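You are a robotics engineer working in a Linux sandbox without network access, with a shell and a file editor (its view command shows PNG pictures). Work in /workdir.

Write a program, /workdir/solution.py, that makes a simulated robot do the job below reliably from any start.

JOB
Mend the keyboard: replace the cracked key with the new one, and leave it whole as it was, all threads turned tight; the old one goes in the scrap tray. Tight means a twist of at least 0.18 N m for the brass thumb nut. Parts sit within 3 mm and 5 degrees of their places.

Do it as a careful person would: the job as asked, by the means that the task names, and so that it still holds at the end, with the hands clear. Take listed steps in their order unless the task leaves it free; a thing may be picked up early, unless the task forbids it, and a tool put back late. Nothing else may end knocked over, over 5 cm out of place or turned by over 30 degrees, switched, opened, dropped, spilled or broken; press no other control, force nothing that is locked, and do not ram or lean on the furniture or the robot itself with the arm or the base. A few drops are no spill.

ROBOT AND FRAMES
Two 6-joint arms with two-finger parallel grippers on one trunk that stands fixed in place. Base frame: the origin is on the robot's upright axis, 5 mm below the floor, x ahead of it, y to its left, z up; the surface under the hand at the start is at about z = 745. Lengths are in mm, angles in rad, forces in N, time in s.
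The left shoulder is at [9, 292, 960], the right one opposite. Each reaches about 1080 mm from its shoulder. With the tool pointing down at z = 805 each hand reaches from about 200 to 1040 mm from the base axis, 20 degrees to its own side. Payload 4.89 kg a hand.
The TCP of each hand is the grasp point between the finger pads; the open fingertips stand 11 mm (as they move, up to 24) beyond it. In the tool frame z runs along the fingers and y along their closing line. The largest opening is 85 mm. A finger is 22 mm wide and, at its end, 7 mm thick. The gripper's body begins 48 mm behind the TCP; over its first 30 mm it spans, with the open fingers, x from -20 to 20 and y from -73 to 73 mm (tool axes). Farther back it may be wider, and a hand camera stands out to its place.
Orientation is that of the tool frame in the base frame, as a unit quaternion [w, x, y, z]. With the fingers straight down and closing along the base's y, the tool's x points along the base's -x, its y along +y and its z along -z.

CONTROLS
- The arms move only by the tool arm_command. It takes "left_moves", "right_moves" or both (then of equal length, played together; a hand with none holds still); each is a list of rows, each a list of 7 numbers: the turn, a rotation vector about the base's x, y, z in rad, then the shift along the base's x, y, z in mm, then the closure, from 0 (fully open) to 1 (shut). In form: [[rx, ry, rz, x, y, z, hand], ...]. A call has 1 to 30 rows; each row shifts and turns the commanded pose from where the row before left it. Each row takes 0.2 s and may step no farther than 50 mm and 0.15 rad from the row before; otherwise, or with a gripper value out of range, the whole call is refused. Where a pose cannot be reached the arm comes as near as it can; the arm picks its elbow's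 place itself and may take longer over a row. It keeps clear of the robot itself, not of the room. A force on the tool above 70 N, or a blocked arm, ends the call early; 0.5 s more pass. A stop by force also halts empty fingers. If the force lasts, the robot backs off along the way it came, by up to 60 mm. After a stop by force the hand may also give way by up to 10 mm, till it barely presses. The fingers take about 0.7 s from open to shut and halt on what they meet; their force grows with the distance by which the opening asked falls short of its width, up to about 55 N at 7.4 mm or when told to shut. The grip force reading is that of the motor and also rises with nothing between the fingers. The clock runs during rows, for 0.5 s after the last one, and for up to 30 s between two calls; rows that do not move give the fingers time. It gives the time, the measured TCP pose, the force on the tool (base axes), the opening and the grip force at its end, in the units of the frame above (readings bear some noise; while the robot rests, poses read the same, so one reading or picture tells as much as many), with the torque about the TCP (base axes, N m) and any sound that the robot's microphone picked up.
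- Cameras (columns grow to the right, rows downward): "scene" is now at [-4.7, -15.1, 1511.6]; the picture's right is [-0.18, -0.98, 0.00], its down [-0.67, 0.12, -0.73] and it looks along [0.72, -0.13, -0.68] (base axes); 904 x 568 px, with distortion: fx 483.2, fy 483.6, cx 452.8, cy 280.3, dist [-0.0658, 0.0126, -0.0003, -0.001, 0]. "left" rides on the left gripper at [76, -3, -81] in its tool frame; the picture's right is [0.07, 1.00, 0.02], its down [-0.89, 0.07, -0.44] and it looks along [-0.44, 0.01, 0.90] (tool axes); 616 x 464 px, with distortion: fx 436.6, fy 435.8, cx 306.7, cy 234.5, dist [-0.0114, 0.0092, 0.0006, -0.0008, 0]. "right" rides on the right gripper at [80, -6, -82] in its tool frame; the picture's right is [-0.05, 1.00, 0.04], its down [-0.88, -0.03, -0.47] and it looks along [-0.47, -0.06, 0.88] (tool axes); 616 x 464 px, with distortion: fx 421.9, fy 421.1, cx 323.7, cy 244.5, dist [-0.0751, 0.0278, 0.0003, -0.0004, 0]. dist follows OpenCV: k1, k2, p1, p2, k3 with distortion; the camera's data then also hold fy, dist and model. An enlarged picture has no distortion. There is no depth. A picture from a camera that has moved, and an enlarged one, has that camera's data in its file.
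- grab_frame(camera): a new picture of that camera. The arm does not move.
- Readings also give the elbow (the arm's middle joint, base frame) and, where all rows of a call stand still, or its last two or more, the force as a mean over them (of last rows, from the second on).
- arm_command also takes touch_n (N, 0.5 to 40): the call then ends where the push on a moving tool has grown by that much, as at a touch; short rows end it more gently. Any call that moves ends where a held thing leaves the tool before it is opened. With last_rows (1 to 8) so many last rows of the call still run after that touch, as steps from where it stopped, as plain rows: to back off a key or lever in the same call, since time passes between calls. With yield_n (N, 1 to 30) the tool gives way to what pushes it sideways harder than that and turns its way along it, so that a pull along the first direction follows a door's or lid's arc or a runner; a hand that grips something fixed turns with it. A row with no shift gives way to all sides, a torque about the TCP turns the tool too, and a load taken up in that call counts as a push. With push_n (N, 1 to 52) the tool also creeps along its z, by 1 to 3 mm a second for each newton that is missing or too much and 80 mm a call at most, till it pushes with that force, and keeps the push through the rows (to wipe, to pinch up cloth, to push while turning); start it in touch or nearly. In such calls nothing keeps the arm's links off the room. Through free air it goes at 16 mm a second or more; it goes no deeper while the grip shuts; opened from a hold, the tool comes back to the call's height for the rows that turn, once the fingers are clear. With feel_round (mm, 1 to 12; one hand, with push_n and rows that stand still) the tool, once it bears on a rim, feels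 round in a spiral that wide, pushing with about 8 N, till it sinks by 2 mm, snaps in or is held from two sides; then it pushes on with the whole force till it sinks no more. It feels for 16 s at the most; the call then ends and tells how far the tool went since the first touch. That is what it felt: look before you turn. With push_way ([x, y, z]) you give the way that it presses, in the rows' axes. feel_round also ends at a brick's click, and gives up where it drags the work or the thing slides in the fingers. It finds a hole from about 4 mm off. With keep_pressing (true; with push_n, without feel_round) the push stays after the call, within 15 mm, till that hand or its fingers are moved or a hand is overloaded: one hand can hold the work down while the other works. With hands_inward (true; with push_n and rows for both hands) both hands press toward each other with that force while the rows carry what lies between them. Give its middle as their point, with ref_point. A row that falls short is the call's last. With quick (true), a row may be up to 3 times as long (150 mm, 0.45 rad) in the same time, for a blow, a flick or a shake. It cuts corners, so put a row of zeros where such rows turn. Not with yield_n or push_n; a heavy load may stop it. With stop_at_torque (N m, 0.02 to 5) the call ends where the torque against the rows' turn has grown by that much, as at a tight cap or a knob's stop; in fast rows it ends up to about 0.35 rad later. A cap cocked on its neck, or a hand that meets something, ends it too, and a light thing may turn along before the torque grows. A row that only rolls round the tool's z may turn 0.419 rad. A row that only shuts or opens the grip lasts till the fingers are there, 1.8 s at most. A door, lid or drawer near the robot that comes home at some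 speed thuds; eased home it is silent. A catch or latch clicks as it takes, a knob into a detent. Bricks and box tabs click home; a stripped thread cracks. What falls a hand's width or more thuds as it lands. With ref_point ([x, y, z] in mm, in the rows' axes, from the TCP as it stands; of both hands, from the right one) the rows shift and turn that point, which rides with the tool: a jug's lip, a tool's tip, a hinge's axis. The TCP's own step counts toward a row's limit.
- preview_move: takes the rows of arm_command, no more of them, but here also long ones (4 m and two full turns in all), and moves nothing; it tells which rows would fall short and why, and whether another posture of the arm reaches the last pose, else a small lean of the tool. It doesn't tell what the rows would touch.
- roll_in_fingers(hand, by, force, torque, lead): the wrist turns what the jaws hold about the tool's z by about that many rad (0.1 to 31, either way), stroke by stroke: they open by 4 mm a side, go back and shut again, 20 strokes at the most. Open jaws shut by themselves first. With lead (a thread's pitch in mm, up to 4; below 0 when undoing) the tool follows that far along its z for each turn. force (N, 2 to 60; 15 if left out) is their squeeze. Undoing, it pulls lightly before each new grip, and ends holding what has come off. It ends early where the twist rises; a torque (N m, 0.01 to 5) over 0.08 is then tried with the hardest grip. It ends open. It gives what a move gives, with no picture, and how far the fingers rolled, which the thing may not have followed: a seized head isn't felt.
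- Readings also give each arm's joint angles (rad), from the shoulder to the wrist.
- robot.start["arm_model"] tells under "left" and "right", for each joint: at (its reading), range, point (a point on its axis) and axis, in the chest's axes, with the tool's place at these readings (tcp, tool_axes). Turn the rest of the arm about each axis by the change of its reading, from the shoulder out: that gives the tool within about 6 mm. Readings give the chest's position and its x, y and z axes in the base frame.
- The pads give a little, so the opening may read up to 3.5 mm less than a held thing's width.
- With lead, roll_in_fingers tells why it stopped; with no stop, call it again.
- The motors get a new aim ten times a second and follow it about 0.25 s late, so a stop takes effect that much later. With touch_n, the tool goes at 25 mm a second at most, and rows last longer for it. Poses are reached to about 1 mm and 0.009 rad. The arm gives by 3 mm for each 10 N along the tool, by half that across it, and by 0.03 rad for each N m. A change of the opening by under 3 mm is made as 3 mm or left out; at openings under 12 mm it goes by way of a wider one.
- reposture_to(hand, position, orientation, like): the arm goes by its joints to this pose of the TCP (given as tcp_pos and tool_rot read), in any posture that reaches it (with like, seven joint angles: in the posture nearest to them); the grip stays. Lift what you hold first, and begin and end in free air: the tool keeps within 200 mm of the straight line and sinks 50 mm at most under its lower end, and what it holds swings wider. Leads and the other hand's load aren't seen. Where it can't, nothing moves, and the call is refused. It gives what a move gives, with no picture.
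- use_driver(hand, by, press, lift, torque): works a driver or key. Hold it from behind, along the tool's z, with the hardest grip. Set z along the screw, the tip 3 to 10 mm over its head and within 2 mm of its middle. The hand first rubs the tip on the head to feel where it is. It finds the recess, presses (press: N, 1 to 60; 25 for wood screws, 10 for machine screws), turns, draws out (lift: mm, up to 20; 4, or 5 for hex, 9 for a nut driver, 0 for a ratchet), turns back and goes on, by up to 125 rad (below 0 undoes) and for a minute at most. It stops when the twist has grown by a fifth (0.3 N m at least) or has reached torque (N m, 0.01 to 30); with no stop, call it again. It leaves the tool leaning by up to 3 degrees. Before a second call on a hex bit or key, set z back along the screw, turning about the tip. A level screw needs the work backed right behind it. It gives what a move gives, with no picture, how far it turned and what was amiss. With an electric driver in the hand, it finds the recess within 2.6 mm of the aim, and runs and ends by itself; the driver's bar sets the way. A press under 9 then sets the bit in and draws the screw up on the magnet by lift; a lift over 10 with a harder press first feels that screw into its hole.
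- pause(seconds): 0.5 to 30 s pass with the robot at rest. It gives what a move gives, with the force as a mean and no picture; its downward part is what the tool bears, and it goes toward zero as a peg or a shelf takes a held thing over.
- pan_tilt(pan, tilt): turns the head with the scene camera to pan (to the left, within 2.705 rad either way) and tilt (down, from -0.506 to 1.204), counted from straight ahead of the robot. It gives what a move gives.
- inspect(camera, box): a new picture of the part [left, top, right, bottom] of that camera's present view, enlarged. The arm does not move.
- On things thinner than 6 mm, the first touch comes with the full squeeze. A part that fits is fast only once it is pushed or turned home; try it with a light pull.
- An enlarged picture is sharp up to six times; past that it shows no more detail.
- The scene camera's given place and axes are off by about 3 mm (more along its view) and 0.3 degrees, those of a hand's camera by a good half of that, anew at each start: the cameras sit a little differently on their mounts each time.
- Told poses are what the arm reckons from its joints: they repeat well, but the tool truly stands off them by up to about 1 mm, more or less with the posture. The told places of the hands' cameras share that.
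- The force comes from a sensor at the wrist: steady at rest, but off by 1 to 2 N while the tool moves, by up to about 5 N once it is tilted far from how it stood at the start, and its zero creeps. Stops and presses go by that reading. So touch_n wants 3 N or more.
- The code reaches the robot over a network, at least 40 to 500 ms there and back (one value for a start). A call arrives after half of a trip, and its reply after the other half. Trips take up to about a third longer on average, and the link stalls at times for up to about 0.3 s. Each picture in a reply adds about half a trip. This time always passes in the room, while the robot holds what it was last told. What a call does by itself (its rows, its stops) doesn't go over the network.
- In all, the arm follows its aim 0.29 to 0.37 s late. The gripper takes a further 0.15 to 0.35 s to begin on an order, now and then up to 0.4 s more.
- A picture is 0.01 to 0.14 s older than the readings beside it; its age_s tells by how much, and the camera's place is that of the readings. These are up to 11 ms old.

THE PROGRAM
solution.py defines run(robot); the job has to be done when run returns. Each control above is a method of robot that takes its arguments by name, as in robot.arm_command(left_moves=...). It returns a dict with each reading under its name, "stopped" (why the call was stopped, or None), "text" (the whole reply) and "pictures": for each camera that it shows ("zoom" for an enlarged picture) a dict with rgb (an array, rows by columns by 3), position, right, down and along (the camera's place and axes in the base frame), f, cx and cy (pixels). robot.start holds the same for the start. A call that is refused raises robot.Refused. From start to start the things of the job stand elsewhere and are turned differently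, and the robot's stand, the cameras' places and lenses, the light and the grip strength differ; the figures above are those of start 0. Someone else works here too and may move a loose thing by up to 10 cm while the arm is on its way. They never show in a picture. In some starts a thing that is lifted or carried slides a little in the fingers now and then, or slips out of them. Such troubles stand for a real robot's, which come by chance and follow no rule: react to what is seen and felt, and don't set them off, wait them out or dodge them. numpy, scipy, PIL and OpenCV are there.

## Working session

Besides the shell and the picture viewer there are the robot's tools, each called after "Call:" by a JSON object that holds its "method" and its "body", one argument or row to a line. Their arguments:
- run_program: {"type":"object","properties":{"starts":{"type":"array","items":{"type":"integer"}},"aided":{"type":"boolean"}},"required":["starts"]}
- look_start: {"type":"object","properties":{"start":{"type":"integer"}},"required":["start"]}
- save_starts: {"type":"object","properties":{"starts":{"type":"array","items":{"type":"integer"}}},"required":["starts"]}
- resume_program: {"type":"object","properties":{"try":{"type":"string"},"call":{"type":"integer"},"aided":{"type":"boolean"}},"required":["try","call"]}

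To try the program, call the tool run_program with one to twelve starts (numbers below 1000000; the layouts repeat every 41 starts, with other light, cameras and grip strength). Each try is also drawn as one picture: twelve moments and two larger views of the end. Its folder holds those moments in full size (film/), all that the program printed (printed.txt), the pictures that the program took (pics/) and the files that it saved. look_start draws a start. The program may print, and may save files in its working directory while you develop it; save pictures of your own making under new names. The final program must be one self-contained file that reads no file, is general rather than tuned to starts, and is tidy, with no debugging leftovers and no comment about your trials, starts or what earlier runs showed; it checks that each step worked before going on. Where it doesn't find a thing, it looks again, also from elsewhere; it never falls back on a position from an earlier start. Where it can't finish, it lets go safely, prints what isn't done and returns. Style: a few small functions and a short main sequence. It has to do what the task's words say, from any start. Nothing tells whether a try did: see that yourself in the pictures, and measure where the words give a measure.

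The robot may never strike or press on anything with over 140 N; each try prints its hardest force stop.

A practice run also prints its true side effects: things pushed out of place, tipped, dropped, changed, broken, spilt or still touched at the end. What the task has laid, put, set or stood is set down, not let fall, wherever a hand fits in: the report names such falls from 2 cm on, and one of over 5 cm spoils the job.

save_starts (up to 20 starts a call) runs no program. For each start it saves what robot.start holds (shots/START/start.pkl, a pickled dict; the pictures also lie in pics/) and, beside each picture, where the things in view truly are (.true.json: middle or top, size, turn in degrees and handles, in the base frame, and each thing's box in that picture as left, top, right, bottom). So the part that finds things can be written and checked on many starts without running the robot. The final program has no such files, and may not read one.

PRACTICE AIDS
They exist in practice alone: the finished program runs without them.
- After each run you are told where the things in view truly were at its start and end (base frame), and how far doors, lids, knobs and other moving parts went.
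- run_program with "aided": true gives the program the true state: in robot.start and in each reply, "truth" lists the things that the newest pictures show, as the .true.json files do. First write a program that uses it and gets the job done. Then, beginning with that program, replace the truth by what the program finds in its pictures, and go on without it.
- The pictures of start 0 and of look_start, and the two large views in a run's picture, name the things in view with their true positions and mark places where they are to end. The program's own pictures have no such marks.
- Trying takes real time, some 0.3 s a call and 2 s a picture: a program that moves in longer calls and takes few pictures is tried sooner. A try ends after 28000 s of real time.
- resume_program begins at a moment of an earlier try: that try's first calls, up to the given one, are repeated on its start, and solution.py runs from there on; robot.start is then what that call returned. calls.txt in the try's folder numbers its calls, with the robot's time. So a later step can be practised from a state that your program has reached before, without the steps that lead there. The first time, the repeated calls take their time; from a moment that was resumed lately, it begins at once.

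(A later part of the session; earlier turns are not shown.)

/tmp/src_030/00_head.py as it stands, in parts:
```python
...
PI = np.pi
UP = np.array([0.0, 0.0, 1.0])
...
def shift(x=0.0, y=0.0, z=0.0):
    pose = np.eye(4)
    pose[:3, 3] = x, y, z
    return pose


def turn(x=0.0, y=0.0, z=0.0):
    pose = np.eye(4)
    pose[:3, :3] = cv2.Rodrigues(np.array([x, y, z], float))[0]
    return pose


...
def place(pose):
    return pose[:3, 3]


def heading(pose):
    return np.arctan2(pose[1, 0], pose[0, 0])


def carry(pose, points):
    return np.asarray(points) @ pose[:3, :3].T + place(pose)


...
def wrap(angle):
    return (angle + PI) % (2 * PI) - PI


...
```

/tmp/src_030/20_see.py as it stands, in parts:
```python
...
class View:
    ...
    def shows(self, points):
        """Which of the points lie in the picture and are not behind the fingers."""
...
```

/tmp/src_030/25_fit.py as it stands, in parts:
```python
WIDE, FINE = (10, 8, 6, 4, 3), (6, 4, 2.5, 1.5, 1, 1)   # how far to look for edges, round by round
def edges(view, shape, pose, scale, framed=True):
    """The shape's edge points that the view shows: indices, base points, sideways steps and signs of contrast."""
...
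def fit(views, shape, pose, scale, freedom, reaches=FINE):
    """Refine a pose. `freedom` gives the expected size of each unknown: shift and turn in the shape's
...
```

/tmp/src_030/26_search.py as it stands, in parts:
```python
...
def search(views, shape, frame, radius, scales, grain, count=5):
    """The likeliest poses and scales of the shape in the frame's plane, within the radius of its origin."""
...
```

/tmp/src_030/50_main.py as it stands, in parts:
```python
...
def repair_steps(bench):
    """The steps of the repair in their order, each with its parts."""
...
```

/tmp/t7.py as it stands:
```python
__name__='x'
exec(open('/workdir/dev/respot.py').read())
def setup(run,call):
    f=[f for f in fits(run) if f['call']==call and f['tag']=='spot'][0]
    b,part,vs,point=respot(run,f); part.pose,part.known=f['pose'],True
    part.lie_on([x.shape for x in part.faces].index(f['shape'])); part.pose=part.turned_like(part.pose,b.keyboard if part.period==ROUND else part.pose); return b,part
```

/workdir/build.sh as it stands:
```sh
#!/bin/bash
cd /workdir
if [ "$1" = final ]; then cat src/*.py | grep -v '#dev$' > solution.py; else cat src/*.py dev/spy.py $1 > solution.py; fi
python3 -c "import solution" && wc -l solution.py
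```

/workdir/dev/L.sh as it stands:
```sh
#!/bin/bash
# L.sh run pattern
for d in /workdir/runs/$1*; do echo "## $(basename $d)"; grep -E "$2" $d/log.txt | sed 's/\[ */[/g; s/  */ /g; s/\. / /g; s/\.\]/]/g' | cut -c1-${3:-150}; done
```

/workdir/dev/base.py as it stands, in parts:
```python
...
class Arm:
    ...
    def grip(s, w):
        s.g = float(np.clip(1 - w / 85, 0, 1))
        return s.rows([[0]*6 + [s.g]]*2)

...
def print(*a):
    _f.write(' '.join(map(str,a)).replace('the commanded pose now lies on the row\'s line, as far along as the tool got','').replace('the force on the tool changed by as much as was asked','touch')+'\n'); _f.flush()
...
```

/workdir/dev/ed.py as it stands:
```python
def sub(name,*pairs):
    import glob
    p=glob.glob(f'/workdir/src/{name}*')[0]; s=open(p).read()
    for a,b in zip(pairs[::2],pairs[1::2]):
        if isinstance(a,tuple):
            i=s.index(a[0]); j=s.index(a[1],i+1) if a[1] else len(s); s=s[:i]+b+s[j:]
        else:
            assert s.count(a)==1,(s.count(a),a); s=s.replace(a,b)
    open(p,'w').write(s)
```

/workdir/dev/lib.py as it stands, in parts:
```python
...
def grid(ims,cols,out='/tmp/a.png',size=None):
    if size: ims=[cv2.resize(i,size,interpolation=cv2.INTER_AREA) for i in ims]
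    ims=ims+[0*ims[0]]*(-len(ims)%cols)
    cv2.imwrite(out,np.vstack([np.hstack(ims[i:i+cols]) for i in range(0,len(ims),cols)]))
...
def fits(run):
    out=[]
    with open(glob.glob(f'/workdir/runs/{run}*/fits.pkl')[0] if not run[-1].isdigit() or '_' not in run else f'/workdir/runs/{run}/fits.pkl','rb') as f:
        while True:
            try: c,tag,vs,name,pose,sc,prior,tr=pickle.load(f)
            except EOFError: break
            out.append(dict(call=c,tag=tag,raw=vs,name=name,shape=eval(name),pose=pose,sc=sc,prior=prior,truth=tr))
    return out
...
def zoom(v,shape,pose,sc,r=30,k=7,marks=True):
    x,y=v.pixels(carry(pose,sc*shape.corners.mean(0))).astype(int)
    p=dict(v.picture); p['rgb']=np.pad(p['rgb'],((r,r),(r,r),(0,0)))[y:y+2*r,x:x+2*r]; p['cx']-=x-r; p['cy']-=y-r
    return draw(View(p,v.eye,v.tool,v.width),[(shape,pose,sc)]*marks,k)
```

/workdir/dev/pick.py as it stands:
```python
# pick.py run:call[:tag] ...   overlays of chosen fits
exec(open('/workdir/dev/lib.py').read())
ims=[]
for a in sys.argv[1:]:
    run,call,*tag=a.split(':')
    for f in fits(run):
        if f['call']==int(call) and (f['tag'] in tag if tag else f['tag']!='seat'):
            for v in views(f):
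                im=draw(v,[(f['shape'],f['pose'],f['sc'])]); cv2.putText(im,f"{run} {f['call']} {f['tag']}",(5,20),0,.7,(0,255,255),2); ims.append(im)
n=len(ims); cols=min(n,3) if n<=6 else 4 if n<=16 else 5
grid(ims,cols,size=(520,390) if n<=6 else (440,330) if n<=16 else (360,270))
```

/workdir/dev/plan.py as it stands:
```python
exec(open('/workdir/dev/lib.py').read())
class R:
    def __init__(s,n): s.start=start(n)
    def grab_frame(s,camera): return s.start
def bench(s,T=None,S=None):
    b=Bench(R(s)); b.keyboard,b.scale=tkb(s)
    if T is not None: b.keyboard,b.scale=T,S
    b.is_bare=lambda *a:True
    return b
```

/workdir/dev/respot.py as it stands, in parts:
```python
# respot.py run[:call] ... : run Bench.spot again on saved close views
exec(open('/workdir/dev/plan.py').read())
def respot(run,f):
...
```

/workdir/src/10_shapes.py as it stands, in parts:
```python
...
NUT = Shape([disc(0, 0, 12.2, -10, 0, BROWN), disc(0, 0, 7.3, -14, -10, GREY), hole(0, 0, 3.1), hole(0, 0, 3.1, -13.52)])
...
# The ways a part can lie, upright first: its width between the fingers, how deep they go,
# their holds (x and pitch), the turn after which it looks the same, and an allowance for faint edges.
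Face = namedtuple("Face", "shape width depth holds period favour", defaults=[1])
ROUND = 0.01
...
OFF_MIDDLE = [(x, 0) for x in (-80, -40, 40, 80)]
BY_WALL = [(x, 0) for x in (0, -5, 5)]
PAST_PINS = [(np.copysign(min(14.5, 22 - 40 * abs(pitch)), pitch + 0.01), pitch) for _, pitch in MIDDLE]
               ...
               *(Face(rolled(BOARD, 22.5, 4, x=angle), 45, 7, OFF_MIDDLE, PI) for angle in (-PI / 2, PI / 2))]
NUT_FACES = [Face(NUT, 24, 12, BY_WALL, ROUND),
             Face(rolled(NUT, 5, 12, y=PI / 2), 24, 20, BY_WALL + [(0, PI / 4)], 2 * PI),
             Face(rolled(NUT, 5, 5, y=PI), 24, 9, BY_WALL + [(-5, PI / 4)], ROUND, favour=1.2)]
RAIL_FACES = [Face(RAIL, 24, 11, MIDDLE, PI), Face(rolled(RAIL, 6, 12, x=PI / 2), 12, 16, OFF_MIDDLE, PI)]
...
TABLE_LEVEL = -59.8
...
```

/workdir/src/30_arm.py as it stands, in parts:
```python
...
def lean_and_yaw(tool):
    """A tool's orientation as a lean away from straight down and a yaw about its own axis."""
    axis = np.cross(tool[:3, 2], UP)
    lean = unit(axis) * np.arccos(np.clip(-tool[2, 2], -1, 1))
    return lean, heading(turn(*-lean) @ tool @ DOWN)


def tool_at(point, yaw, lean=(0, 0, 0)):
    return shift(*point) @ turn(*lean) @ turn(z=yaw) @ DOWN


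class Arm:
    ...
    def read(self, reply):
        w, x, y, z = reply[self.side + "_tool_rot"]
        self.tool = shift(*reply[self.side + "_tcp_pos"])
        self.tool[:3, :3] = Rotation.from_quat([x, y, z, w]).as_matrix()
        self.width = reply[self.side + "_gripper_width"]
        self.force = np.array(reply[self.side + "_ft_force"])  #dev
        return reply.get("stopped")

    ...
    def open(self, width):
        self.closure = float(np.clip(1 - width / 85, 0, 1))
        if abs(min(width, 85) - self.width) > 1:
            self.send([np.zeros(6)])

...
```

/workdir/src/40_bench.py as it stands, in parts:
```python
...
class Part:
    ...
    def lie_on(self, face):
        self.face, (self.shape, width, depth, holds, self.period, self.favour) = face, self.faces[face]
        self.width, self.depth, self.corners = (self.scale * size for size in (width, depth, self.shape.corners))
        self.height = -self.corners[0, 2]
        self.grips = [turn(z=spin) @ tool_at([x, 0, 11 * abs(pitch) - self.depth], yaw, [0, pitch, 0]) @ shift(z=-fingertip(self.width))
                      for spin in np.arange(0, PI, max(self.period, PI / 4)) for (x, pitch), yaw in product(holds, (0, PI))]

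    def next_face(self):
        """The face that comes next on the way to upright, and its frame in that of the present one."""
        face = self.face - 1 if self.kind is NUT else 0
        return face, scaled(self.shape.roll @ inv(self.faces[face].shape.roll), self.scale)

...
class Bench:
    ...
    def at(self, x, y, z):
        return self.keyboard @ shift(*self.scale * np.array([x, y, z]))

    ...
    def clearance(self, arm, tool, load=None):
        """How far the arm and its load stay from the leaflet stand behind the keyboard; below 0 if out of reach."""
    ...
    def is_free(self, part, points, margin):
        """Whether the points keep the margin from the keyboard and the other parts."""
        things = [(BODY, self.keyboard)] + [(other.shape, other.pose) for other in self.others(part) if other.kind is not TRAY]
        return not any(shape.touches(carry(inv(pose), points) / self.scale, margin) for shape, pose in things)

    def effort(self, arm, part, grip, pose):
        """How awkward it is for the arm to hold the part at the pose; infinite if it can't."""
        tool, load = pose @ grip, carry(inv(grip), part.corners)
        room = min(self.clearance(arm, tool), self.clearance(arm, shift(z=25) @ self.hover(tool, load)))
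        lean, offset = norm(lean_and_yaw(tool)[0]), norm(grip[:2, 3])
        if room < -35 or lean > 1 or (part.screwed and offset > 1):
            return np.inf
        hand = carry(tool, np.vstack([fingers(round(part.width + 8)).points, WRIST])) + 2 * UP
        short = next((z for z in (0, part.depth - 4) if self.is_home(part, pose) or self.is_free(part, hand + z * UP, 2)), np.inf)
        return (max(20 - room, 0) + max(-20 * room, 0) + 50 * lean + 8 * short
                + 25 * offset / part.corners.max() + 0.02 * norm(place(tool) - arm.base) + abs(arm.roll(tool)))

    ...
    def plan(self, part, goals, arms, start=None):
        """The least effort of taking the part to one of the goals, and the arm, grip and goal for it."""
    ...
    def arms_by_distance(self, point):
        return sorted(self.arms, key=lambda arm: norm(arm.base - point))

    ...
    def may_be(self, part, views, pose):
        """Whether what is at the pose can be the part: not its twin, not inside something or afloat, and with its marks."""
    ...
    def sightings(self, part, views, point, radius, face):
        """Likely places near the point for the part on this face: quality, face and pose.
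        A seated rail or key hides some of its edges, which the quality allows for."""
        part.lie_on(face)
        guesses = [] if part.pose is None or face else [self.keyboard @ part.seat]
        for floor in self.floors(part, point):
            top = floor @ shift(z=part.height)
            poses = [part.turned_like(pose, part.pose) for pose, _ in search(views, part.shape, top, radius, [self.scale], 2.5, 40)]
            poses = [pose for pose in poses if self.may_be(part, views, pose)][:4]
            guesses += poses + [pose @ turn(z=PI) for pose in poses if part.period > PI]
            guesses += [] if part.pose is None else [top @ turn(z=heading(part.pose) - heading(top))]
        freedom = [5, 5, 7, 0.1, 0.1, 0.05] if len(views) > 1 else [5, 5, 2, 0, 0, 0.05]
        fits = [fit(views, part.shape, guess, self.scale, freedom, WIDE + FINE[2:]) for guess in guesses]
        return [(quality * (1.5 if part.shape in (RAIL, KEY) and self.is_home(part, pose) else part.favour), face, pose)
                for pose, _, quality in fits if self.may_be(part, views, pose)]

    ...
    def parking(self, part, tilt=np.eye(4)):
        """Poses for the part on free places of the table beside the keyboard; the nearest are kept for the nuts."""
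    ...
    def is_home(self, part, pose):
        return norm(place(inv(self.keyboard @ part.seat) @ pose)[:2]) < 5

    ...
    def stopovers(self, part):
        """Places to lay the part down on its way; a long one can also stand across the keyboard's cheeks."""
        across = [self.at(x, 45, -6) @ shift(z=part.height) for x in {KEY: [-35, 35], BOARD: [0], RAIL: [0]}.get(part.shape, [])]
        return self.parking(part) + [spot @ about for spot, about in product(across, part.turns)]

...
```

```bash
cd /workdir && sed -i 's/; return b,part/; part.screwed=False; return b,part/' /tmp/t7.py; cat > /tmp/t9.py <<'E'
exec(open('/workdir/dev/plan.py').read())
# can a fallen nut be taken and righted, in each layout?
rng=np.random.default_rng(0)
for s in map(int,sys.argv[1:]):
    b=bench(s); b.seen=b.keyboard; steps=repair_steps(b); board,n0,n1,rail,old,new,tray=b.parts
    board.pose=b.plan(board,b.parking(board),b.arms)[1][2]; n1.pose=b.plan(n1,b.parking(n1),b.arms)[1][2]
    n0.screwed=False; out=[]
    for face,(x,y,z) in [(0,(-47,-24.5,-12)),(2,(-47,-24.5,-12)),(2,(20,-39,-12)),(2,(-132,4,-59.8)),(0,(-132,-93,-59.8)),(2,(-60,-30,-12)),(2,(132,0,-59.8)),(2,(30,25,-12))]:
        n0.lie_on(face); n0.pose=b.at(x,y,z)@shift(z=n0.height)
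        out.append(min(b.effort(a,n0,g,n0.pose) for a in b.arms for g in n0.grips))
    t=time.time()
    for face in 2,1:
        n0.lie_on(face); _,frame=n0.next_face(); G=b.parking(n0,inv(frame))[::5]
        out.append(min(b.plan(n0,G,b.arms_by_distance(place(n1.pose))[:1],st)[0] for st in b.stopovers(n0)))
    print(s,np.round(out),round(time.time()-t),flush=True)
E
export OMP_NUM_THREADS=1; (python3 /tmp/t9.py 0 1 3 4 9 2 > /tmp/o1 & python3 /tmp/t9.py 15 16 17 18 19 7 > /tmp/o2; wait); cat /tmp/o1 /tmp/o2
```

```text
0 [ 25.  15.  26.  26.  27.  26.  27.  14. 188. 205.] 5
1 [27. 16. 27. 46. 38. 54. 29. 15. inf inf] 4
3 [ 25.  15.  25.  25.  27.  25.  26.  14. 382. 374.] 5
4 [26. 16. 27. 40. 34. 27. 28. 15. inf inf] 3
9 [ 25.  15.  25.  24.  26.  25.  27.  15. 187. 192.] 8
2 [ 22.  12.  23.  22.  21.  21.  25.  14. 173. 180.] 4
15 [ 26.  16.  26.  28.  28.  27.  25.  15. 186. 203.] 4
16 [ 26.  16.  27.  26.  28.  27.  40.  16. 187. 204.] 7
17 [27. 15. 27. 45. 33. 52. 32. 14. inf inf] 4
18 [ 26.  16.  27.  26.  28.  27.  29.  16. 182. 188.] 7
19 [ 27.  16.  28.  35.  32.  28.  34.  16. 587. 593.] 3
7 [ 27.  15.  26.  29.  28.  53.  25.  15. 170. 190.] 4
```

```bash
cd /workdir && cat > /tmp/t10.py <<'E'
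exec(open('/workdir/dev/plan.py').read())
for s in (1,4,17,19,3):
    b=bench(s); print(s)
    for y in (-175,-91,21):
        row=[]
        for x in (-420,-360,-300,-240,-180,180,250,420):
            p=place(b.at(x,y,TABLE_LEVEL))+22*UP; best=[-999,-999]
            for k in range(8):
                h=heading(b.keyboard)+k*PI/4
                for a in b.arms:
                    c=min(b.clearance(a,tool_at(p,h,carry(turn(z=h),[0,l,0]))) for l in (-PI/4,PI/4))
                    best[k%2]=max(best[k%2],c)
            row.append('%4d/%-4d'%tuple(best))
        print('  ',y,' '.join(row))
E
OMP_NUM_THREADS=1 python3 /tmp/t10.py
```

```text
1
   -175 -999/-999 -999/-999 -999/-999 -999/-999 -999/-999 -999/-999 -999/-999 -999/89  
   -91 -999/-999 -999/-999 -999/-999  -56/-999  -36/-999 -999/-999 -999/32     76/24  
   21  -64/-33   -57/-20   -49/-39   -42/-72   -34/-95   -28/-42     6/-48    52/43  
4
   -175 -999/-999 -999/-999 -999/-999 -999/-999 -999/-999 -999/-999 -999/-999   41/73  
   -91 -999/-999 -999/-999 -999/-999  -37/-999  -33/-999 -999/6    -999/28     62/20  
   21  -60/-29   -53/-18   -45/-22   -37/-71   -28/-91   -25/-51    23/-58    51/49  
17
   -175 -999/-999 -999/-999 -999/-999 -999/-999 -999/-999 -999/-999 -999/-999 -999/-999
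   -91 -999/-999 -999/-999 -999/-999  -45/-999  -23/-999  -33/-999 -999/-999 -999/23  
   21  -59/-22   -52/-10   -45/-49   -38/-75   -30/-98   -24/-44   -19/-49    52/-54 
19
   -175 -999/-999 -999/-999 -999/-999 -999/-999 -999/-999 -999/-999 -999/-999 -999/-999
   -91  -42/-999  -22/-999  -15/-999  -17/-999  -29/-999 -999/-999 -999/-999    1/-999
   21  -30/-5    -30/-4    -21/-3    -13/-54    -9/-88   -35/-74    -9/-79    40/7   
3
   -175 -999/-999 -999/-999 -999/-999  -49/-999  -43/-999 -999/-999 -999/-999   28/41  
   -91  -44/-65   -21/-56    -5/-56     5/-999   11/-999 -999/18     -5/19     69/36  
   21  -27/15    -25/19    -15/1      -5/-54     4/-88    22/-49    38/-26    70/55  
```

```bash
cd /workdir && ./build.sh dev/drops.py; rm -rf /tmp/src_031; cp -r src /tmp/src_031; OMP_NUM_THREADS=1 python3 dev/dry.py 0 | cut -c1-175
```

```text
1186 solution.py
0 0 [ 754. -271.  807.] 1.42 namR47/38 thuR62/28 thuR67/44 stoR64/35 craR56/59 craL12/49 newR52/50 stoR35/64 thuR28/62 thuR44/67 namR38/47 
1 1 [ 771. -222.  804.] 1.78 namR49/17 thuR42/18 thuR50/5 stoR30/0 craR39/20 newL87~/40 newR34/43 stoR0/30 thuR18/42 thuR5/50 namR17/49 
3 3 [ 705. -130.  806.] 1.69 namR49/37 thuR56/27 thuR69/42 stoR67/32 craR49/12 newR48/51 stoR32/67 thuR27/56 thuR42/69 namR37/49 
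4 4 [ 771. -155.  799.] 1.78 namR39/34 thuR43/16 thuR57/10 stoR42/11 craR41/47 craL41/75 newL50/34 newR44/47 stoR11/42 thuR16/43 thuR10/57 namR34/39 
9 9 [ 720. -154.  805.] 1.40 namR41/52 thuR70/46 thuR65/28 stoR73/33 craR62/64 craL53/34 newR43/57 stoR33/73 thuR46/70 thuR28/65 namR52/41 
15 15 [718.   5. 798.] 1.72 namR31/51 thuR68/20 thuR59/30 stoR50/47 craL30/49 newL49/24 stoR47/50 thuR20/68 thuR30/59 namR51/31 
16 16 [ 789. -140.  801.] 1.42 namR23/56 thuR69/35 thuR55/43 stoR65/57 craR61/62 craL20/49 newL21~/35 newR63/55 stoR57/65 thuR35/69 thuR43/55 namR56/23 
17 17 [ 772. -294.  796.] 1.70 namR61/22 thuR43/21 thuR50/19 stoR34/4 craR43/28 newR30/45 stoR4/34 thuR21/43 thuR19/50 namR22/61 
18 18 [ 782. -178.  797.] 1.32 namR43/58 thuR68/20 thuR61/55 stoR76/39 craR54/64 craL21/34 newR18~/48 stoR39/76 thuR20/68 thuR55/61 namR58/43 
19 19 [ 795. -120.  800.] 1.61 namR27/33 thuR55/24 thuR47/22 stoR43/28 craR44/46 craL41/57 newR16/26 stoR28/43 thuR24/55 thuR22/47 namR33/27 
```

Call:
{"method": "run_program", "body": {
  "starts": [51,53,57,55,58],
  "aided": true
}}

```text
start 51: the program ran to its end; ended at 1448 s after 307 calls; force stops 0; side effects: none; picture: runs/031_start51/film.png
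truly, at the start (base frame, mm): c piano key middle [521.0, 245.0, 784.0], turned -92.0 degrees; c sharp piano key middle [546.0, 235.0, 784.0], turned -92.0 degrees; new key middle [504.0, -47.0, 766.0], turned -94.0 degrees; d sharp piano key middle [545.0, 208.0, 784.0], turned -92.0 degrees; e piano key middle [519.0, 200.0, 784.0], turned -92.0 degrees; f piano key middle [518.0, 177.0, 784.0], turned -92.0 degrees; f sharp piano key middle [543.0, 168.0, 784.0], turned -92.0 degrees; g piano key middle [518.0, 154.0, 784.0], turned -92.0 degrees; g sharp piano key middle [542.0, 142.0, 784.0], turned -92.0 degrees; a piano key middle [517.0, 132.0, 784.0], turned -92.0 degrees; a sharp piano key middle [541.0, 116.0, 784.0], turned -92.0 degrees; b piano key middle [516.0, 109.0, 784.0], turned -92.0 degrees; key stop rail middle [592.0, 174.0, 798.0], turned -92.0 degrees; name board middle [501.0, 178.0, 814.0], turned -92.0 degrees; brass thumb nut middle [595.0, 271.0, 811.0], turned -92.0 degrees; brass thumb nut middle [588.0, 78.0, 811.0], turned -92.0 degrees
truly, at the end (base frame, mm): c piano key middle [521.0, 245.0, 784.0], turned -92.0 degrees; c sharp piano key middle [546.0, 235.0, 784.0], turned -92.0 degrees; new key middle [520.0, 223.0, 784.0], turned -92.0 degrees; d sharp piano key middle [545.0, 208.0, 784.0], turned -92.0 degrees; e piano key middle [519.0, 200.0, 784.0], turned -92.0 degrees; f piano key middle [518.0, 177.0, 784.0], turned -92.0 degrees; f sharp piano key middle [543.0, 168.0, 784.0], turned -92.0 degrees; g piano key middle [518.0, 154.0, 784.0], turned -92.0 degrees; g sharp piano key middle [542.0, 142.0, 784.0], turned -92.0 degrees; a piano key middle [517.0, 132.0, 784.0], turned -92.0 degrees; a sharp piano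 key middle [541.0, 116.0, 784.0], turned -92.0 degrees; b piano key middle [516.0, 109.0, 784.0], turned -92.0 degrees; key stop rail middle [591.0, 174.0, 798.0], turned -92.0 degrees; name board middle [500.0, 178.0, 814.0], turned -92.0 degrees; brass thumb nut middle [595.0, 271.0, 811.0], turned -88.0 degrees; brass thumb nut middle [588.0, 78.0, 811.0], turned -89.0 degrees
The keyboard is mended.

start 53: the program ran to its end; ended at 1531 s after 315 calls; force stops 0; side effects: none; picture: runs/031_start53/film.png
truly, at the start (base frame, mm): c piano key middle [488.0, 198.0, 776.0], turned -76.0 degrees; c sharp piano key middle [514.0, 196.0, 776.0], turned -76.0 degrees; new key middle [532.0, -88.0, 759.0], turned 97.0 degrees; d sharp piano key middle [521.0, 170.0, 776.0], turned -76.0 degrees; e piano key middle [499.0, 156.0, 776.0], turned -76.0 degrees; f piano key middle [505.0, 134.0, 776.0], turned -76.0 degrees; f sharp piano key middle [530.0, 133.0, 776.0], turned -76.0 degrees; g piano key middle [510.0, 113.0, 776.0], turned -76.0 degrees; g sharp piano key middle [537.0, 108.0, 776.0], turned -76.0 degrees; a piano key middle [516.0, 91.0, 776.0], turned -76.0 degrees; a sharp piano key middle [543.0, 84.0, 776.0], turned -76.0 degrees; b piano key middle [521.0, 70.0, 776.0], turned -76.0 degrees; key stop rail middle [574.0, 152.0, 790.0], turned -76.0 degrees; name board middle [488.0, 130.0, 805.0], turned -76.0 degrees; brass thumb nut middle [550.0, 243.0, 802.0], turned -76.0 degrees; brass thumb nut middle [597.0, 61.0, 802.0], turned -76.0 degrees
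truly, at the end (base frame, mm): c piano key middle [488.0, 199.0, 776.0], turned -76.0 degrees; c sharp piano key middle [514.0, 196.0, 776.0], turned -76.0 degrees; new key middle [493.0, 177.0, 776.0], turned -76.0 degrees; d sharp piano key middle [521.0, 170.0, 776.0], turned -76.0 degrees; e piano key middle [499.0, 156.0, 776.0], turned -76.0 degrees; f piano key middle [505.0, 134.0, 776.0], turned -76.0 degrees; f sharp piano key middle [530.0, 133.0, 776.0], turned -76.0 degrees; g piano key middle [510.0, 113.0, 776.0], turned -76.0 degrees; g sharp piano key middle [537.0, 108.0, 776.0], turned -76.0 degrees; a piano key middle [516.0, 91.0, 776.0], turned -76.0 degrees; a sharp piano key middle [543.0, 84.0, 776.0], turned -76.0 degrees; b piano key middle [521.0, 70.0, 776.0], turned -76.0 degrees; key stop rail middle [573.0, 153.0, 790.0], turned -76.0 degrees; name board middle [488.0, 130.0, 805.0], turned -76.0 degrees; brass thumb nut middle [550.0, 243.0, 802.0], turned -4.0 degrees; brass thumb nut middle [597.0, 61.0, 802.0], turned -45.0 degrees
The keyboard is mended.

start 57: the program ran to its end; ended at 1710 s after 398 calls; force stops 0; side effects: wk nut0 on the floor; picture: runs/031_start57/film.png
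truly, at the start (base frame, mm): c piano key middle [858.0, -226.0, 785.0], turned 81.0 degrees; c sharp piano key middle [832.0, -212.0, 785.0], turned 81.0 degrees; new key middle [894.0, 2.0, 755.0], turned -101.0 degrees; d sharp piano key middle [837.0, -183.0, 785.0], turned 81.0 degrees; e piano key middle [865.0, -177.0, 785.0], turned 81.0 degrees; f piano key middle [869.0, -152.0, 785.0], turned 81.0 degrees; f sharp piano key middle [843.0, -139.0, 785.0], turned 81.0 degrees; g piano key middle [872.0, -128.0, 785.0], turned 81.0 degrees; g sharp piano key middle [847.0, -111.0, 785.0], turned 81.0 degrees; a piano key middle [876.0, -103.0, 785.0], turned 81.0 degrees; a sharp piano key middle [852.0, -83.0, 785.0], turned 81.0 degrees; b piano key middle [880.0, -78.0, 785.0], turned 81.0 degrees; key stop rail middle [789.0, -140.0, 801.0], turned 81.0 degrees; name board middle [888.0, -155.0, 818.0], turned 81.0 degrees; brass thumb nut middle [774.0, -245.0, 814.0], turned 81.0 degrees; brass thumb nut middle [805.0, -36.0, 814.0], turned 81.0 degrees
truly, at the end (base frame, mm): c piano key middle [858.0, -226.0, 785.0], turned 81.0 degrees; c sharp piano key middle [832.0, -212.0, 785.0], turned 81.0 degrees; new key middle [861.0, -201.0, 785.0], turned 81.0 degrees; d sharp piano key middle [837.0, -183.0, 785.0], turned 81.0 degrees; e piano key middle [865.0, -177.0, 785.0], turned 81.0 degrees; f piano key middle [869.0, -152.0, 785.0], turned 81.0 degrees; f sharp piano key middle [843.0, -139.0, 785.0], turned 81.0 degrees; g piano key middle [872.0, -128.0, 785.0], turned 81.0 degrees; g sharp piano key middle [847.0, -111.0, 785.0], turned 81.0 degrees; a piano key middle [876.0, -103.0, 785.0], turned 81.0 degrees; a sharp piano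 key middle [852.0, -83.0, 785.0], turned 81.0 degrees; b piano key middle [880.0, -78.0, 785.0], turned 81.0 degrees; key stop rail middle [790.0, -140.0, 801.0], turned 81.0 degrees; name board middle [713.0, -503.0, 761.0], turned 82.0 degrees; brass thumb nut middle [882.0, -382.0, 744.0], turned -125.0 degrees; cracked key middle [915.0, 202.0, 757.0], turned 95.0 degrees
Stopped: the thumb nut or its place is out of reach. Not done: put on the thumb nut, put on the thumb nut, put on the name board

start 55: the program ran to its end; ended at 1456 s after 380 calls; force stops 0; side effects: none; picture: runs/031_start55/film.png
truly, at the start (base frame, mm): c piano key middle [588.0, 249.0, 776.0], turned -102.0 degrees; c sharp piano key middle [611.0, 235.0, 777.0], turned -102.0 degrees; new key middle [513.0, -16.0, 759.0], turned 90.0 degrees; d sharp piano key middle [605.0, 207.0, 777.0], turned -102.0 degrees; e piano key middle [578.0, 204.0, 776.0], turned -102.0 degrees; f piano key middle [574.0, 181.0, 776.0], turned -102.0 degrees; f sharp piano key middle [597.0, 167.0, 777.0], turned -102.0 degrees; g piano key middle [569.0, 158.0, 776.0], turned -102.0 degrees; g sharp piano key middle [591.0, 141.0, 777.0], turned -102.0 degrees; a piano key middle [564.0, 135.0, 776.0], turned -102.0 degrees; a sharp piano key middle [586.0, 115.0, 777.0], turned -102.0 degrees; b piano key middle [559.0, 112.0, 776.0], turned -102.0 degrees; key stop rail middle [647.0, 165.0, 791.0], turned -102.0 degrees; name board middle [556.0, 184.0, 808.0], turned -102.0 degrees; brass thumb nut middle [667.0, 262.0, 804.0], turned -102.0 degrees; brass thumb nut middle [627.0, 68.0, 804.0], turned -102.0 degrees
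truly, at the end (base frame, mm): c piano key middle [588.0, 249.0, 776.0], turned -102.0 degrees; c sharp piano key middle [611.0, 235.0, 777.0], turned -102.0 degrees; new key middle [513.0, -16.0, 759.0], turned 90.0 degrees; d sharp piano key middle [605.0, 207.0, 777.0], turned -102.0 degrees; e piano key middle [578.0, 204.0, 776.0], turned -102.0 degrees; f piano key middle [574.0, 181.0, 776.0], turned -102.0 degrees; f sharp piano key middle [597.0, 167.0, 777.0], turned -102.0 degrees; g piano key middle [569.0, 158.0, 776.0], turned -102.0 degrees; g sharp piano key middle [591.0, 141.0, 777.0], turned -102.0 degrees; a piano key middle [564.0, 135.0, 776.0], turned -102.0 degrees; a sharp piano key middle [586.0, 115.0, 777.0], turned -102.0 degrees; b piano key middle [559.0, 112.0, 776.0], turned -102.0 degrees; key stop rail middle [648.0, 165.0, 791.0], turned -102.0 degrees; name board middle [546.0, 536.0, 754.0], turned -102.0 degrees; brass thumb nut middle [514.0, 376.0, 739.0], turned 49.0 degrees; brass thumb nut middle [608.0, 105.0, 792.0], turned 101.0 degrees
Stopped: lost. Not done: take off the thumb nut, take off the stop rail, scrap the cracked key, put on the new key, put on the stop rail, put on the thumb nut, put on the thumb nut, put on the name board

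start 58: the program ran to its end; ended at 1003 s after 203 calls; force stops 0; side effects: none; picture: runs/031_start58/film.png
truly, at the start (base frame, mm): c piano key middle [852.0, -351.0, 781.0], turned 98.0 degrees; c sharp piano key middle [826.0, -345.0, 782.0], turned 98.0 degrees; new key middle [828.0, -94.0, 765.0], turned -106.0 degrees; d sharp piano key middle [823.0, -319.0, 782.0], turned 98.0 degrees; e piano key middle [846.0, -307.0, 781.0], turned 98.0 degrees; f piano key middle [843.0, -285.0, 781.0], turned 98.0 degrees; f sharp piano key middle [818.0, -280.0, 782.0], turned 98.0 degrees; g piano key middle [840.0, -263.0, 781.0], turned 98.0 degrees; g sharp piano key middle [814.0, -255.0, 782.0], turned 98.0 degrees; a piano key middle [837.0, -241.0, 781.0], turned 98.0 degrees; a sharp piano key middle [811.0, -230.0, 782.0], turned 98.0 degrees; b piano key middle [834.0, -219.0, 781.0], turned 98.0 degrees; key stop rail middle [772.0, -294.0, 796.0], turned 98.0 degrees; name board middle [860.0, -283.0, 811.0], turned 98.0 degrees; brass thumb nut middle [784.0, -388.0, 808.0], turned 98.0 degrees; brass thumb nut middle [760.0, -201.0, 808.0], turned 98.0 degrees
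truly, at the end (base frame, mm): 
Stopped: the thumb nut or its place is out of reach. Not done: put on the thumb nut, put on the thumb nut, put on the name board
```

```bash
cd /workdir && for s in 51 53 57 55 58; do dev/L.sh 031_start$s '!! DROP|TROUBLE.*[^s]$|spotted thumb [a-z]* [23]|SOUND' 125 | uniq -f2 | head -$([ $s = 57 ] && echo 22 || echo 12); done
```

```text
## 031_start51
 166 792 !! DROP stop rail ('carry', 0.7558717018212275) [-17.3 -5.8 43.6] 0.000
 201 886 !! DROP thumb nut ('carry', 0.9754972475284537) [-97.2 -0.3 44.4] 0.000
 211 907 spotted thumb nut 3 face 0 [-97.4 0.4 25.4] -0.004 0.84 0.29 0.64 ERR [-0.5 0.5 0.1] tilt 0
 219 930 !! TROUBLE the thumb nut is stuck
 252 1164 !! DROP thumb nut ('carry', 0.33276511972807943) [-56.4 -65.1 44.6] 0.000
 262 1186 spotted thumb nut 3 face 0 [-58.7 -65.4 10 ] -0.005 0.66 0.32 0.26 ERR [0.3 0.2 0.7] tilt 0
## 031_start53
 63 348 !! DROP thumb nut ('carry', 0.06066207353409203) [-98.5 -5.2 43.8] 0.000
 74 374 spotted thumb nut 3 face 0 [-60.6 -24.3 2 ] 2.140 0.76 0.24 0.55 ERR [0.3 0.3 1.5] tilt 0
 116 680 !! DROP stop rail ('lift', 35.720873692764464) [0.5 1.4 41.8] 0.000
 223 961 !! DROP thumb nut ('carry', 0.8913597500207927) [-94.1 -0.4 43.2] 0.000
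 233 983 spotted thumb nut 3 face 0 [-93.8 1 24.2] 0.007 0.64 0.26 0.40 ERR [-0.1 0.3 0.7] tilt 0
 242 1006 !! TROUBLE the thumb nut is stuck
## 031_start57
 63 415 !! DROP thumb nut ('carry', 0.011964350247757105) [-109.6 0.5 49.7] 0.000
 74 443 spotted thumb nut 3 face 0 [-20.4 -65.8 16.3] 2.727 0.30 0.27 0.27 ERR [-103.1 28.9 8.3] tilt 0
 80 466 spotted thumb nut 3 face 1 [1.4 -98 12.8] -3.104 0.25 0.28 0.26 ERR [-99.9 102.7 21.2] tilt 0
 89 491 spotted thumb nut 3 face 0 [51.9 -73.6 16.8] 2.712 0.34 0.30 0.32 ERR [16.1 87.9 13.9] tilt 0
 96 516 spotted thumb nut 3 face 2 [45.3 -74.9 14.7] 2.760 0.27 0.28 0.30 ERR [27.2 91.9 -17 ] tilt 0
 103 538 spotted thumb nut 3 face 1 [-138.8 -78.7 -49.6] 0.031 0.29 0.34 0.26 ERR [-51 -77.1 -67.4] tilt 0
 109 561 spotted thumb nut 3 face 2 [-105.3 -98.4 28.1] 2.755 0.24 0.27 0.32 ERR [-38.6 92 2.7] tilt 0
 116 585 spotted thumb nut 3 face 2 [90 -61.3 9.5] 2.752 0.31 0.22 0.36 ERR [-9.1 63.7 -4.4] tilt 0
 128 619 spotted thumb nut 3 face 2 [48.5 -74.2 11.9] 0.006 0.28 0.23 0.31 ERR [-57.1 -73.7 -17.7] tilt 0
 134 642 spotted thumb nut 3 face 0 [48.9 -64.4 17.6] -0.000 0.28 0.28 0.26 ERR [-55.9 -64.3 7.6] tilt 0
 143 666 spotted thumb nut 3 face 1 [-77.7 19 16.2] 1.615 0.25 0.30 0.28 ERR [14.3 -29 -19.1] tilt 0
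 149 689 spotted thumb nut 3 face 1 [-66.2 -22.6 26.5] 0.003 0.16 0.27 0.16 ERR [33.3 -22.7 10.1] tilt 0
 156 713 spotted thumb nut 3 face 1 [158 -67.9 -29 ] -3.141 0.27 0.28 0.23 ERR [-60.5 69.1 -46.5] tilt 0
 162 736 spotted thumb nut 3 face 1 [158.4 -67.3 -28.4] 3.113 0.24 0.31 0.23 ERR [-66.2 65.6 -41.5] tilt 0
 168 758 spotted thumb nut 3 face 0 [89.1 -60 13.8] 0.019 0.36 0.23 0.34 ERR [-17.2 -60.6 -1.8] tilt 0
 180 794 spotted thumb nut 3 face 1 [92.1 -99.6 44.3] -1.547 0.26 0.30 0.29 ERR [92 -16.1 33.5] tilt 0
 187 819 spotted thumb nut 3 face 1 [135.7 -99.5 -33.6] 3.067 0.24 0.32 0.23 ERR [-40.9 96.2 -62.8] tilt 0
 196 845 spotted thumb nut 3 face 1 [-139.1 -78.3 -49 ] 0.014 0.27 0.32 0.26 ERR [-50.8 -76.5 -67.4] tilt 0
 202 869 spotted thumb nut 3 face 2 [-104.7 -98.2 28.4] 0.001 0.24 0.28 0.29 ERR [2.9 -99.7 2 ] tilt 0
 209 893 spotted thumb nut 3 face 1 [136.3 -62.2 -30.7] -1.575 0.28 0.29 0.26 ERR [63.1 26.3 -57.1] tilt 0
 216 920 spotted thumb nut 3 face 1 [132.9 -68 -31 ] -0.019 0.25 0.32 0.25 ERR [14.3 -67.2 -65 ] tilt 0
## 031_start55
 65 327 !! DROP thumb nut ('lift', 38.148698035173915) [-99 1.3 46.3] 0.000
 76 353 spotted thumb nut 3 face 0 [-99.1 1.1 24.3] -0.000 0.71 0.38 0.45 ERR [-0.6 -0.2 -0.2] tilt 0
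 85 379 !! TROUBLE the thumb nut is stuck
 114 618 !! DROP thumb nut ('carry', 0.1622078580563946) [68.1 -11.7 46.5] 0.000
 125 644 spotted thumb nut 3 face 2 [-3.7 -57.4 14 ] 2.158 0.25 0.23 0.29 ERR [12.1 73.7 23.6] tilt 90
 131 664 spotted thumb nut 3 face 2 [-11.1 -62.8 13.4] 2.179 0.23 0.20 0.26 ERR [14.3 84.5 17 ] tilt 90
 140 688 spotted thumb nut 3 face 2 [200.8 -95.9 -47.3] 2.164 0.26 0.20 0.26 ERR [-130.6 -74.5 -53.9] tilt 90
 147 711 spotted thumb nut 3 face 0 [-136.8 133.9 -38.4] 2.083 0.24 0.24 0.22 ERR [238.3 98.9 -47.8] tilt 90
 154 735 spotted thumb nut 3 face 0 [217.9 -112 -49.2] 2.173 0.33 0.33 0.29 ERR [-157.6 -74.7 -56.3] tilt 90
 160 756 spotted thumb nut 3 face 0 [101.7 0.6 16 ] -0.003 0.31 0.14 0.24 ERR [34.5 25.1 8.8] tilt 90
 167 778 spotted thumb nut 3 face 1 [241.5 -177.5 -40.1] -1.503 0.26 0.31 0.22 ERR [155.4 165.5 -68.9] tilt 90
## 031_start58
 81 659 !! DROP thumb nut ('carry', 0.8648724666193099) [-106.5 -39.8 44 ] 0.000
 91 683 spotted thumb nut 3 face 2 [-178 -89 -48.1] 0.831 0.53 0.32 0.70 ERR [0.5 0.3 -1 ] tilt 180
 192 946 !! DROP thumb nut ('carry', 0.5920681771364552) [-112.7 -28 43.9] 0.000
 202 968 spotted thumb nut 3 face 0 [-123.1 -20 -43.9] 0.010 0.64 0.30 0.50 ERR [55.7 69.1 -1.1] tilt 180
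 202 968 !! TROUBLE the thumb nut or its place is out of reach
```

```bash
cd /workdir && python3 dev/pick.py 031_start55:125 031_start58:202
```

```text
(no output)
```

View /tmp/a.png

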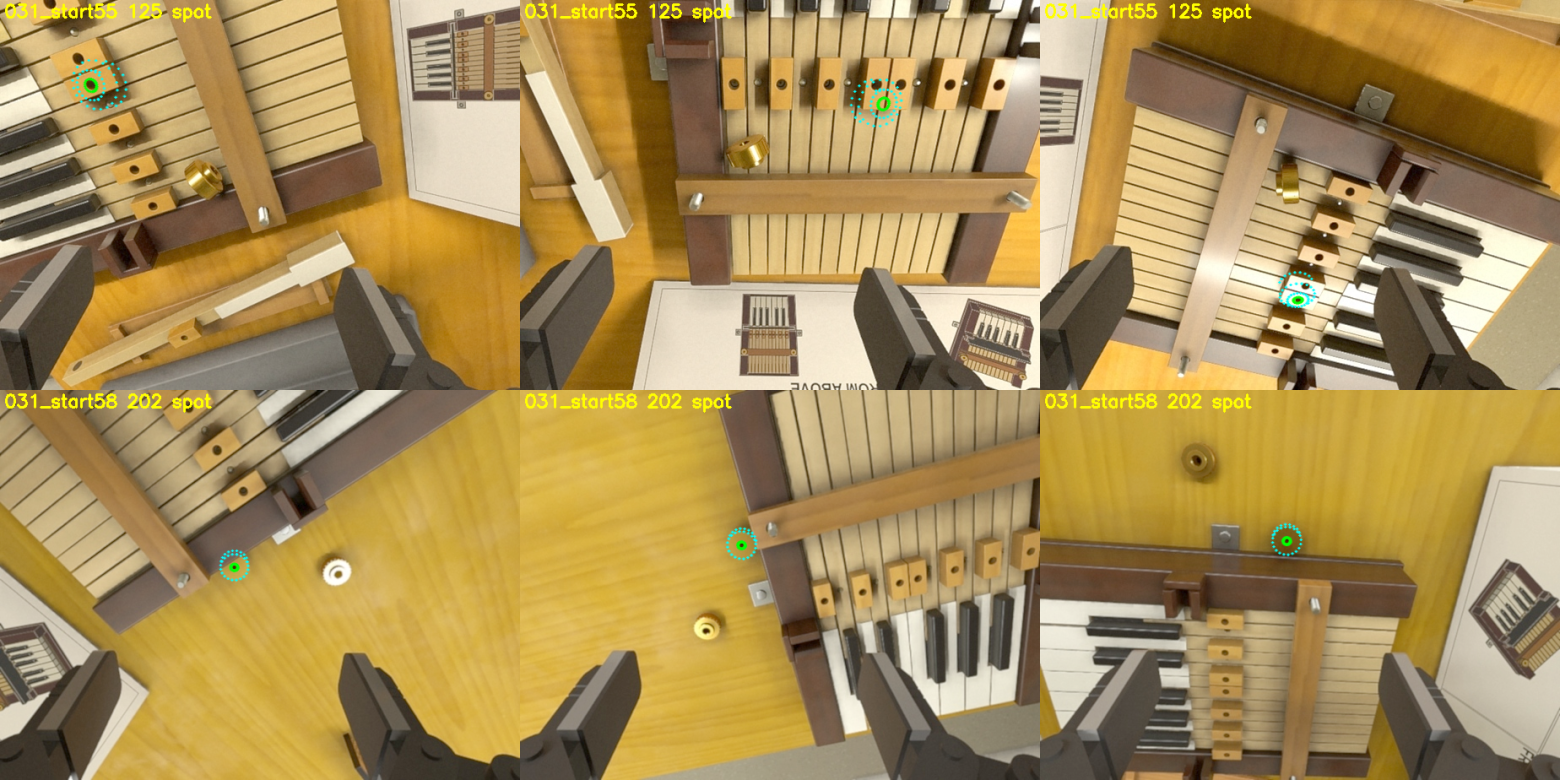

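```bash
cd /workdir && python3 - <<'E'
exec(open('dev/ed.py').read())
sub('10','BY_WALL = [(x, 0) for x in (0, -5, 5)]','BY_WALL = [(0, 0), (-4, -0.2), (4, 0.2)]',
'BY_WALL, ROUND),','BY_WALL, ROUND, favour=0.85),','ROUND, favour=1.2)','ROUND)',
'and an allowance for faint edges.','and the weight of a match with it.')
sub('40','(part.screwed and offset > 1)','(home and part.kind is NUT and offset > 1)',
'lean, offset = norm(lean_and_yaw(tool)[0]), norm(grip[:2, 3])','lean, offset, home = norm(lean_and_yaw(tool)[0]), norm(grip[:2, 3]), self.is_home(part, pose)',
'if self.is_home(part, pose) or self.is_free(part, hand','if home or self.is_free(part, hand')
E
cat > /tmp/t11.py <<'E'
exec(open('/tmp/t7.py').read())
for run,call in ('031_start58',202),('030_start57',74),('031_start53',74),('030_start53',74):
    b,part=setup(run,call); print(run,min(b.effort(a,part,g,part.pose) for g in part.grips for a in b.arms))
ims=[]
for f in fits('031_start55'):
    if f['tag']=='spot' and f['call'] in (125,131,160):
        b,part,vs,point=respot('031_start55',f); part.lie_on(1)
        F=[fit(vs,part.shape,shift(608,105,792+11.5)@turn(z=h),b.scale,[5, 5, 7, 0.1, 0.1, 0.05],WIDE+FINE[2:]) for h in np.arange(12)*PI/6]
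        print(np.array([x[2] for x in F])); p=max(F,key=lambda x:x[2])[0]; print(place(inv(b.keyboard)@p),b.may_be(part,vs,p))
        x,y,_=carry(inv(b.keyboard),point)/b.scale
        S=search(vs,part.shape,b.at(x,y,-12)@shift(z=part.height),125,[b.scale],2.5,400)
        print([(i,round(wrap(heading(q)-heading(p)),1)) for i,(q,_) in enumerate(S) if norm(place(q)-place(p))<9],len(S))
        ims+=[zoom(v,part.shape,p,b.scale,36,4) for v in vs if v.shows(place(p)[None])[0]]
grid(ims,5)
E
OMP_NUM_THREADS=1 python3 /tmp/t11.py
```

```text
031_start58 51.27707161405029
030_start57 57.58464645636727
031_start53 99.67333737012632
030_start53 14.880538728674535
[0.21 0.27 0.17 0.26 0.2  0.19 0.56 0.47 0.15 0.22 0.23 0.12]
[ 67.17 -27.24  12.19] True
[(21, np.float64(0.1))] 171
[0.25 0.23 0.13 0.18 0.13 0.14 0.39 0.29 0.13 0.14 0.21 0.1 ]
[ 67.81 -27.16  12.59] True
[(55, np.float64(-0.0)), (56, np.float64(0.2))] 168
[0.18 0.16 0.09 0.18 0.13 0.24 0.44 0.28 0.29 0.31 0.12 0.16]
[ 67.28 -25.68  11.21] True
[] 165
```

View /tmp/a.png

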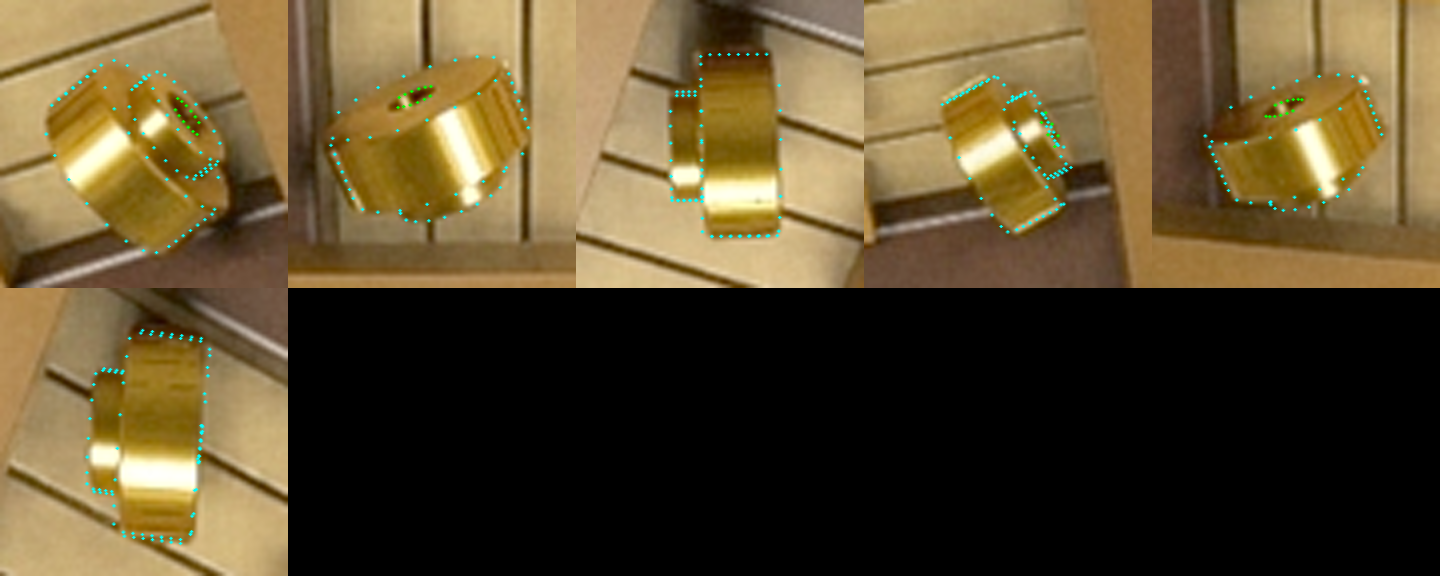

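```bash
cd /workdir && python3 - <<'E'
exec(open('dev/ed.py').read())
sub('40','if self.may_be(part, views, pose)][:4]','if self.may_be(part, views, pose)][:12 if part.kind is NUT else 4]')
E
export OMP_NUM_THREADS=1; time (python3 dev/respot.py 031_start55:125 029_start44:109 031_start55:76 030_start57:74 030_start50:75 031_start58:91 031_start53:233 031_start51:262 028_start18:109 > /tmp/o1 & python3 dev/respot.py 031_start57:{74,89,96,103,116,168,187,196,216} > /tmp/o2; wait); cat /tmp/o1 /tmp/o2 | cut -c1-130
```

```text
031_start55 125 thumb nut face 1 [ 72. -25.  16.] 2.02 | 0.22 0.26 0.25 ERR [-3.03 -4.2   3.72] tilt 90
029_start44 109 thumb nut face 1 [-113.  117.  -38.] 1.51 | 0.20 0.30 0.20 ERR [-0.45 -0.59  0.16] tilt 90
031_start55 76 thumb nut face 0 [-99.   1.  24.] 0.00 | 0.60 0.35 0.38 ERR [-0.59 -0.32 -0.25] tilt 0
030_start57 74 thumb nut face 2 [-137.    4.  -52.] 2.64 | 0.36 0.38 0.41 ERR [-1.11  0.21  1.15] tilt 180
030_start50 75 thumb nut face 2 [-190.   -6.  -55.] 2.05 | 0.49 0.30 0.63 ERR [ 0.24  0.22 -0.38] tilt 180
031_start58 91 thumb nut face 2 [-178.  -89.  -48.] 0.83 | 0.45 0.32 0.59 ERR [ 0.48  0.33 -1.04] tilt 180
031_start53 233 thumb nut face 0 [-94.   1.  24.] 0.01 | 0.54 0.28 0.33 ERR [-0.03  0.3   0.76] tilt 0
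031_start51 262 thumb nut face 0 [-59. -65.  10.] 0.00 | 0.56 0.31 0.22 ERR [0.2  0.34 0.73] tilt 0
028_start18 109 thumb nut face 0 [101.   1.  25.] -3.13 | 0.69 0.29 0.57 ERR [ 0.4  -0.3  -0.69] tilt 0
031_start57 74 thumb nut face 1 [-90. -84.  48.] -1.53 | 0.26 0.29 0.22 ERR [89.63 12.08 -5.32] tilt 0
031_start57 89 thumb nut face 1 [102. -94.  40.] 1.61 | 0.30 0.37 0.27 ERR [-94.16   9.31  21.58] tilt 0
031_start57 96 thumb nut face 1 [-18. -42.  13.] 3.11 | 0.26 0.31 0.23 ERR [-90.76  39.26  -0.48] tilt 0
031_start57 103 thumb nut face 1 [-58.   9.  25.] -1.57 | 0.24 0.36 0.22 ERR [-15.2   48.66  -9.67] tilt 0
031_start57 116 thumb nut face 2 [ 90. -61.  10.] 2.74 | 0.28 0.23 0.30 ERR [-10.01  63.19  -3.7 ] tilt 0
031_start57 168 thumb nut face 0 [ 89. -60.  14.] 0.02 | 0.31 0.22 0.27 ERR [-17.25 -60.64  -1.7 ] tilt 0
031_start57 187 thumb nut face 1 [152. -67. -27.] 3.11 | 0.26 0.35 0.21 ERR [-32.95  63.55 -71.12] tilt 0
031_start57 196 thumb nut face 1 [-139.  -78.  -49.] 0.03 | 0.22 0.34 0.21 ERR [-51.23 -75.94 -67.38] tilt 0
031_start57 216 thumb nut face 1 [ 29. -74.  28.] -0.00 | 0.28 0.34 0.29 ERR [-79.66 -74.64  -9.41] tilt 0
real	1m20.954s
user	2m35.997s
sys	0m1.270s
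```

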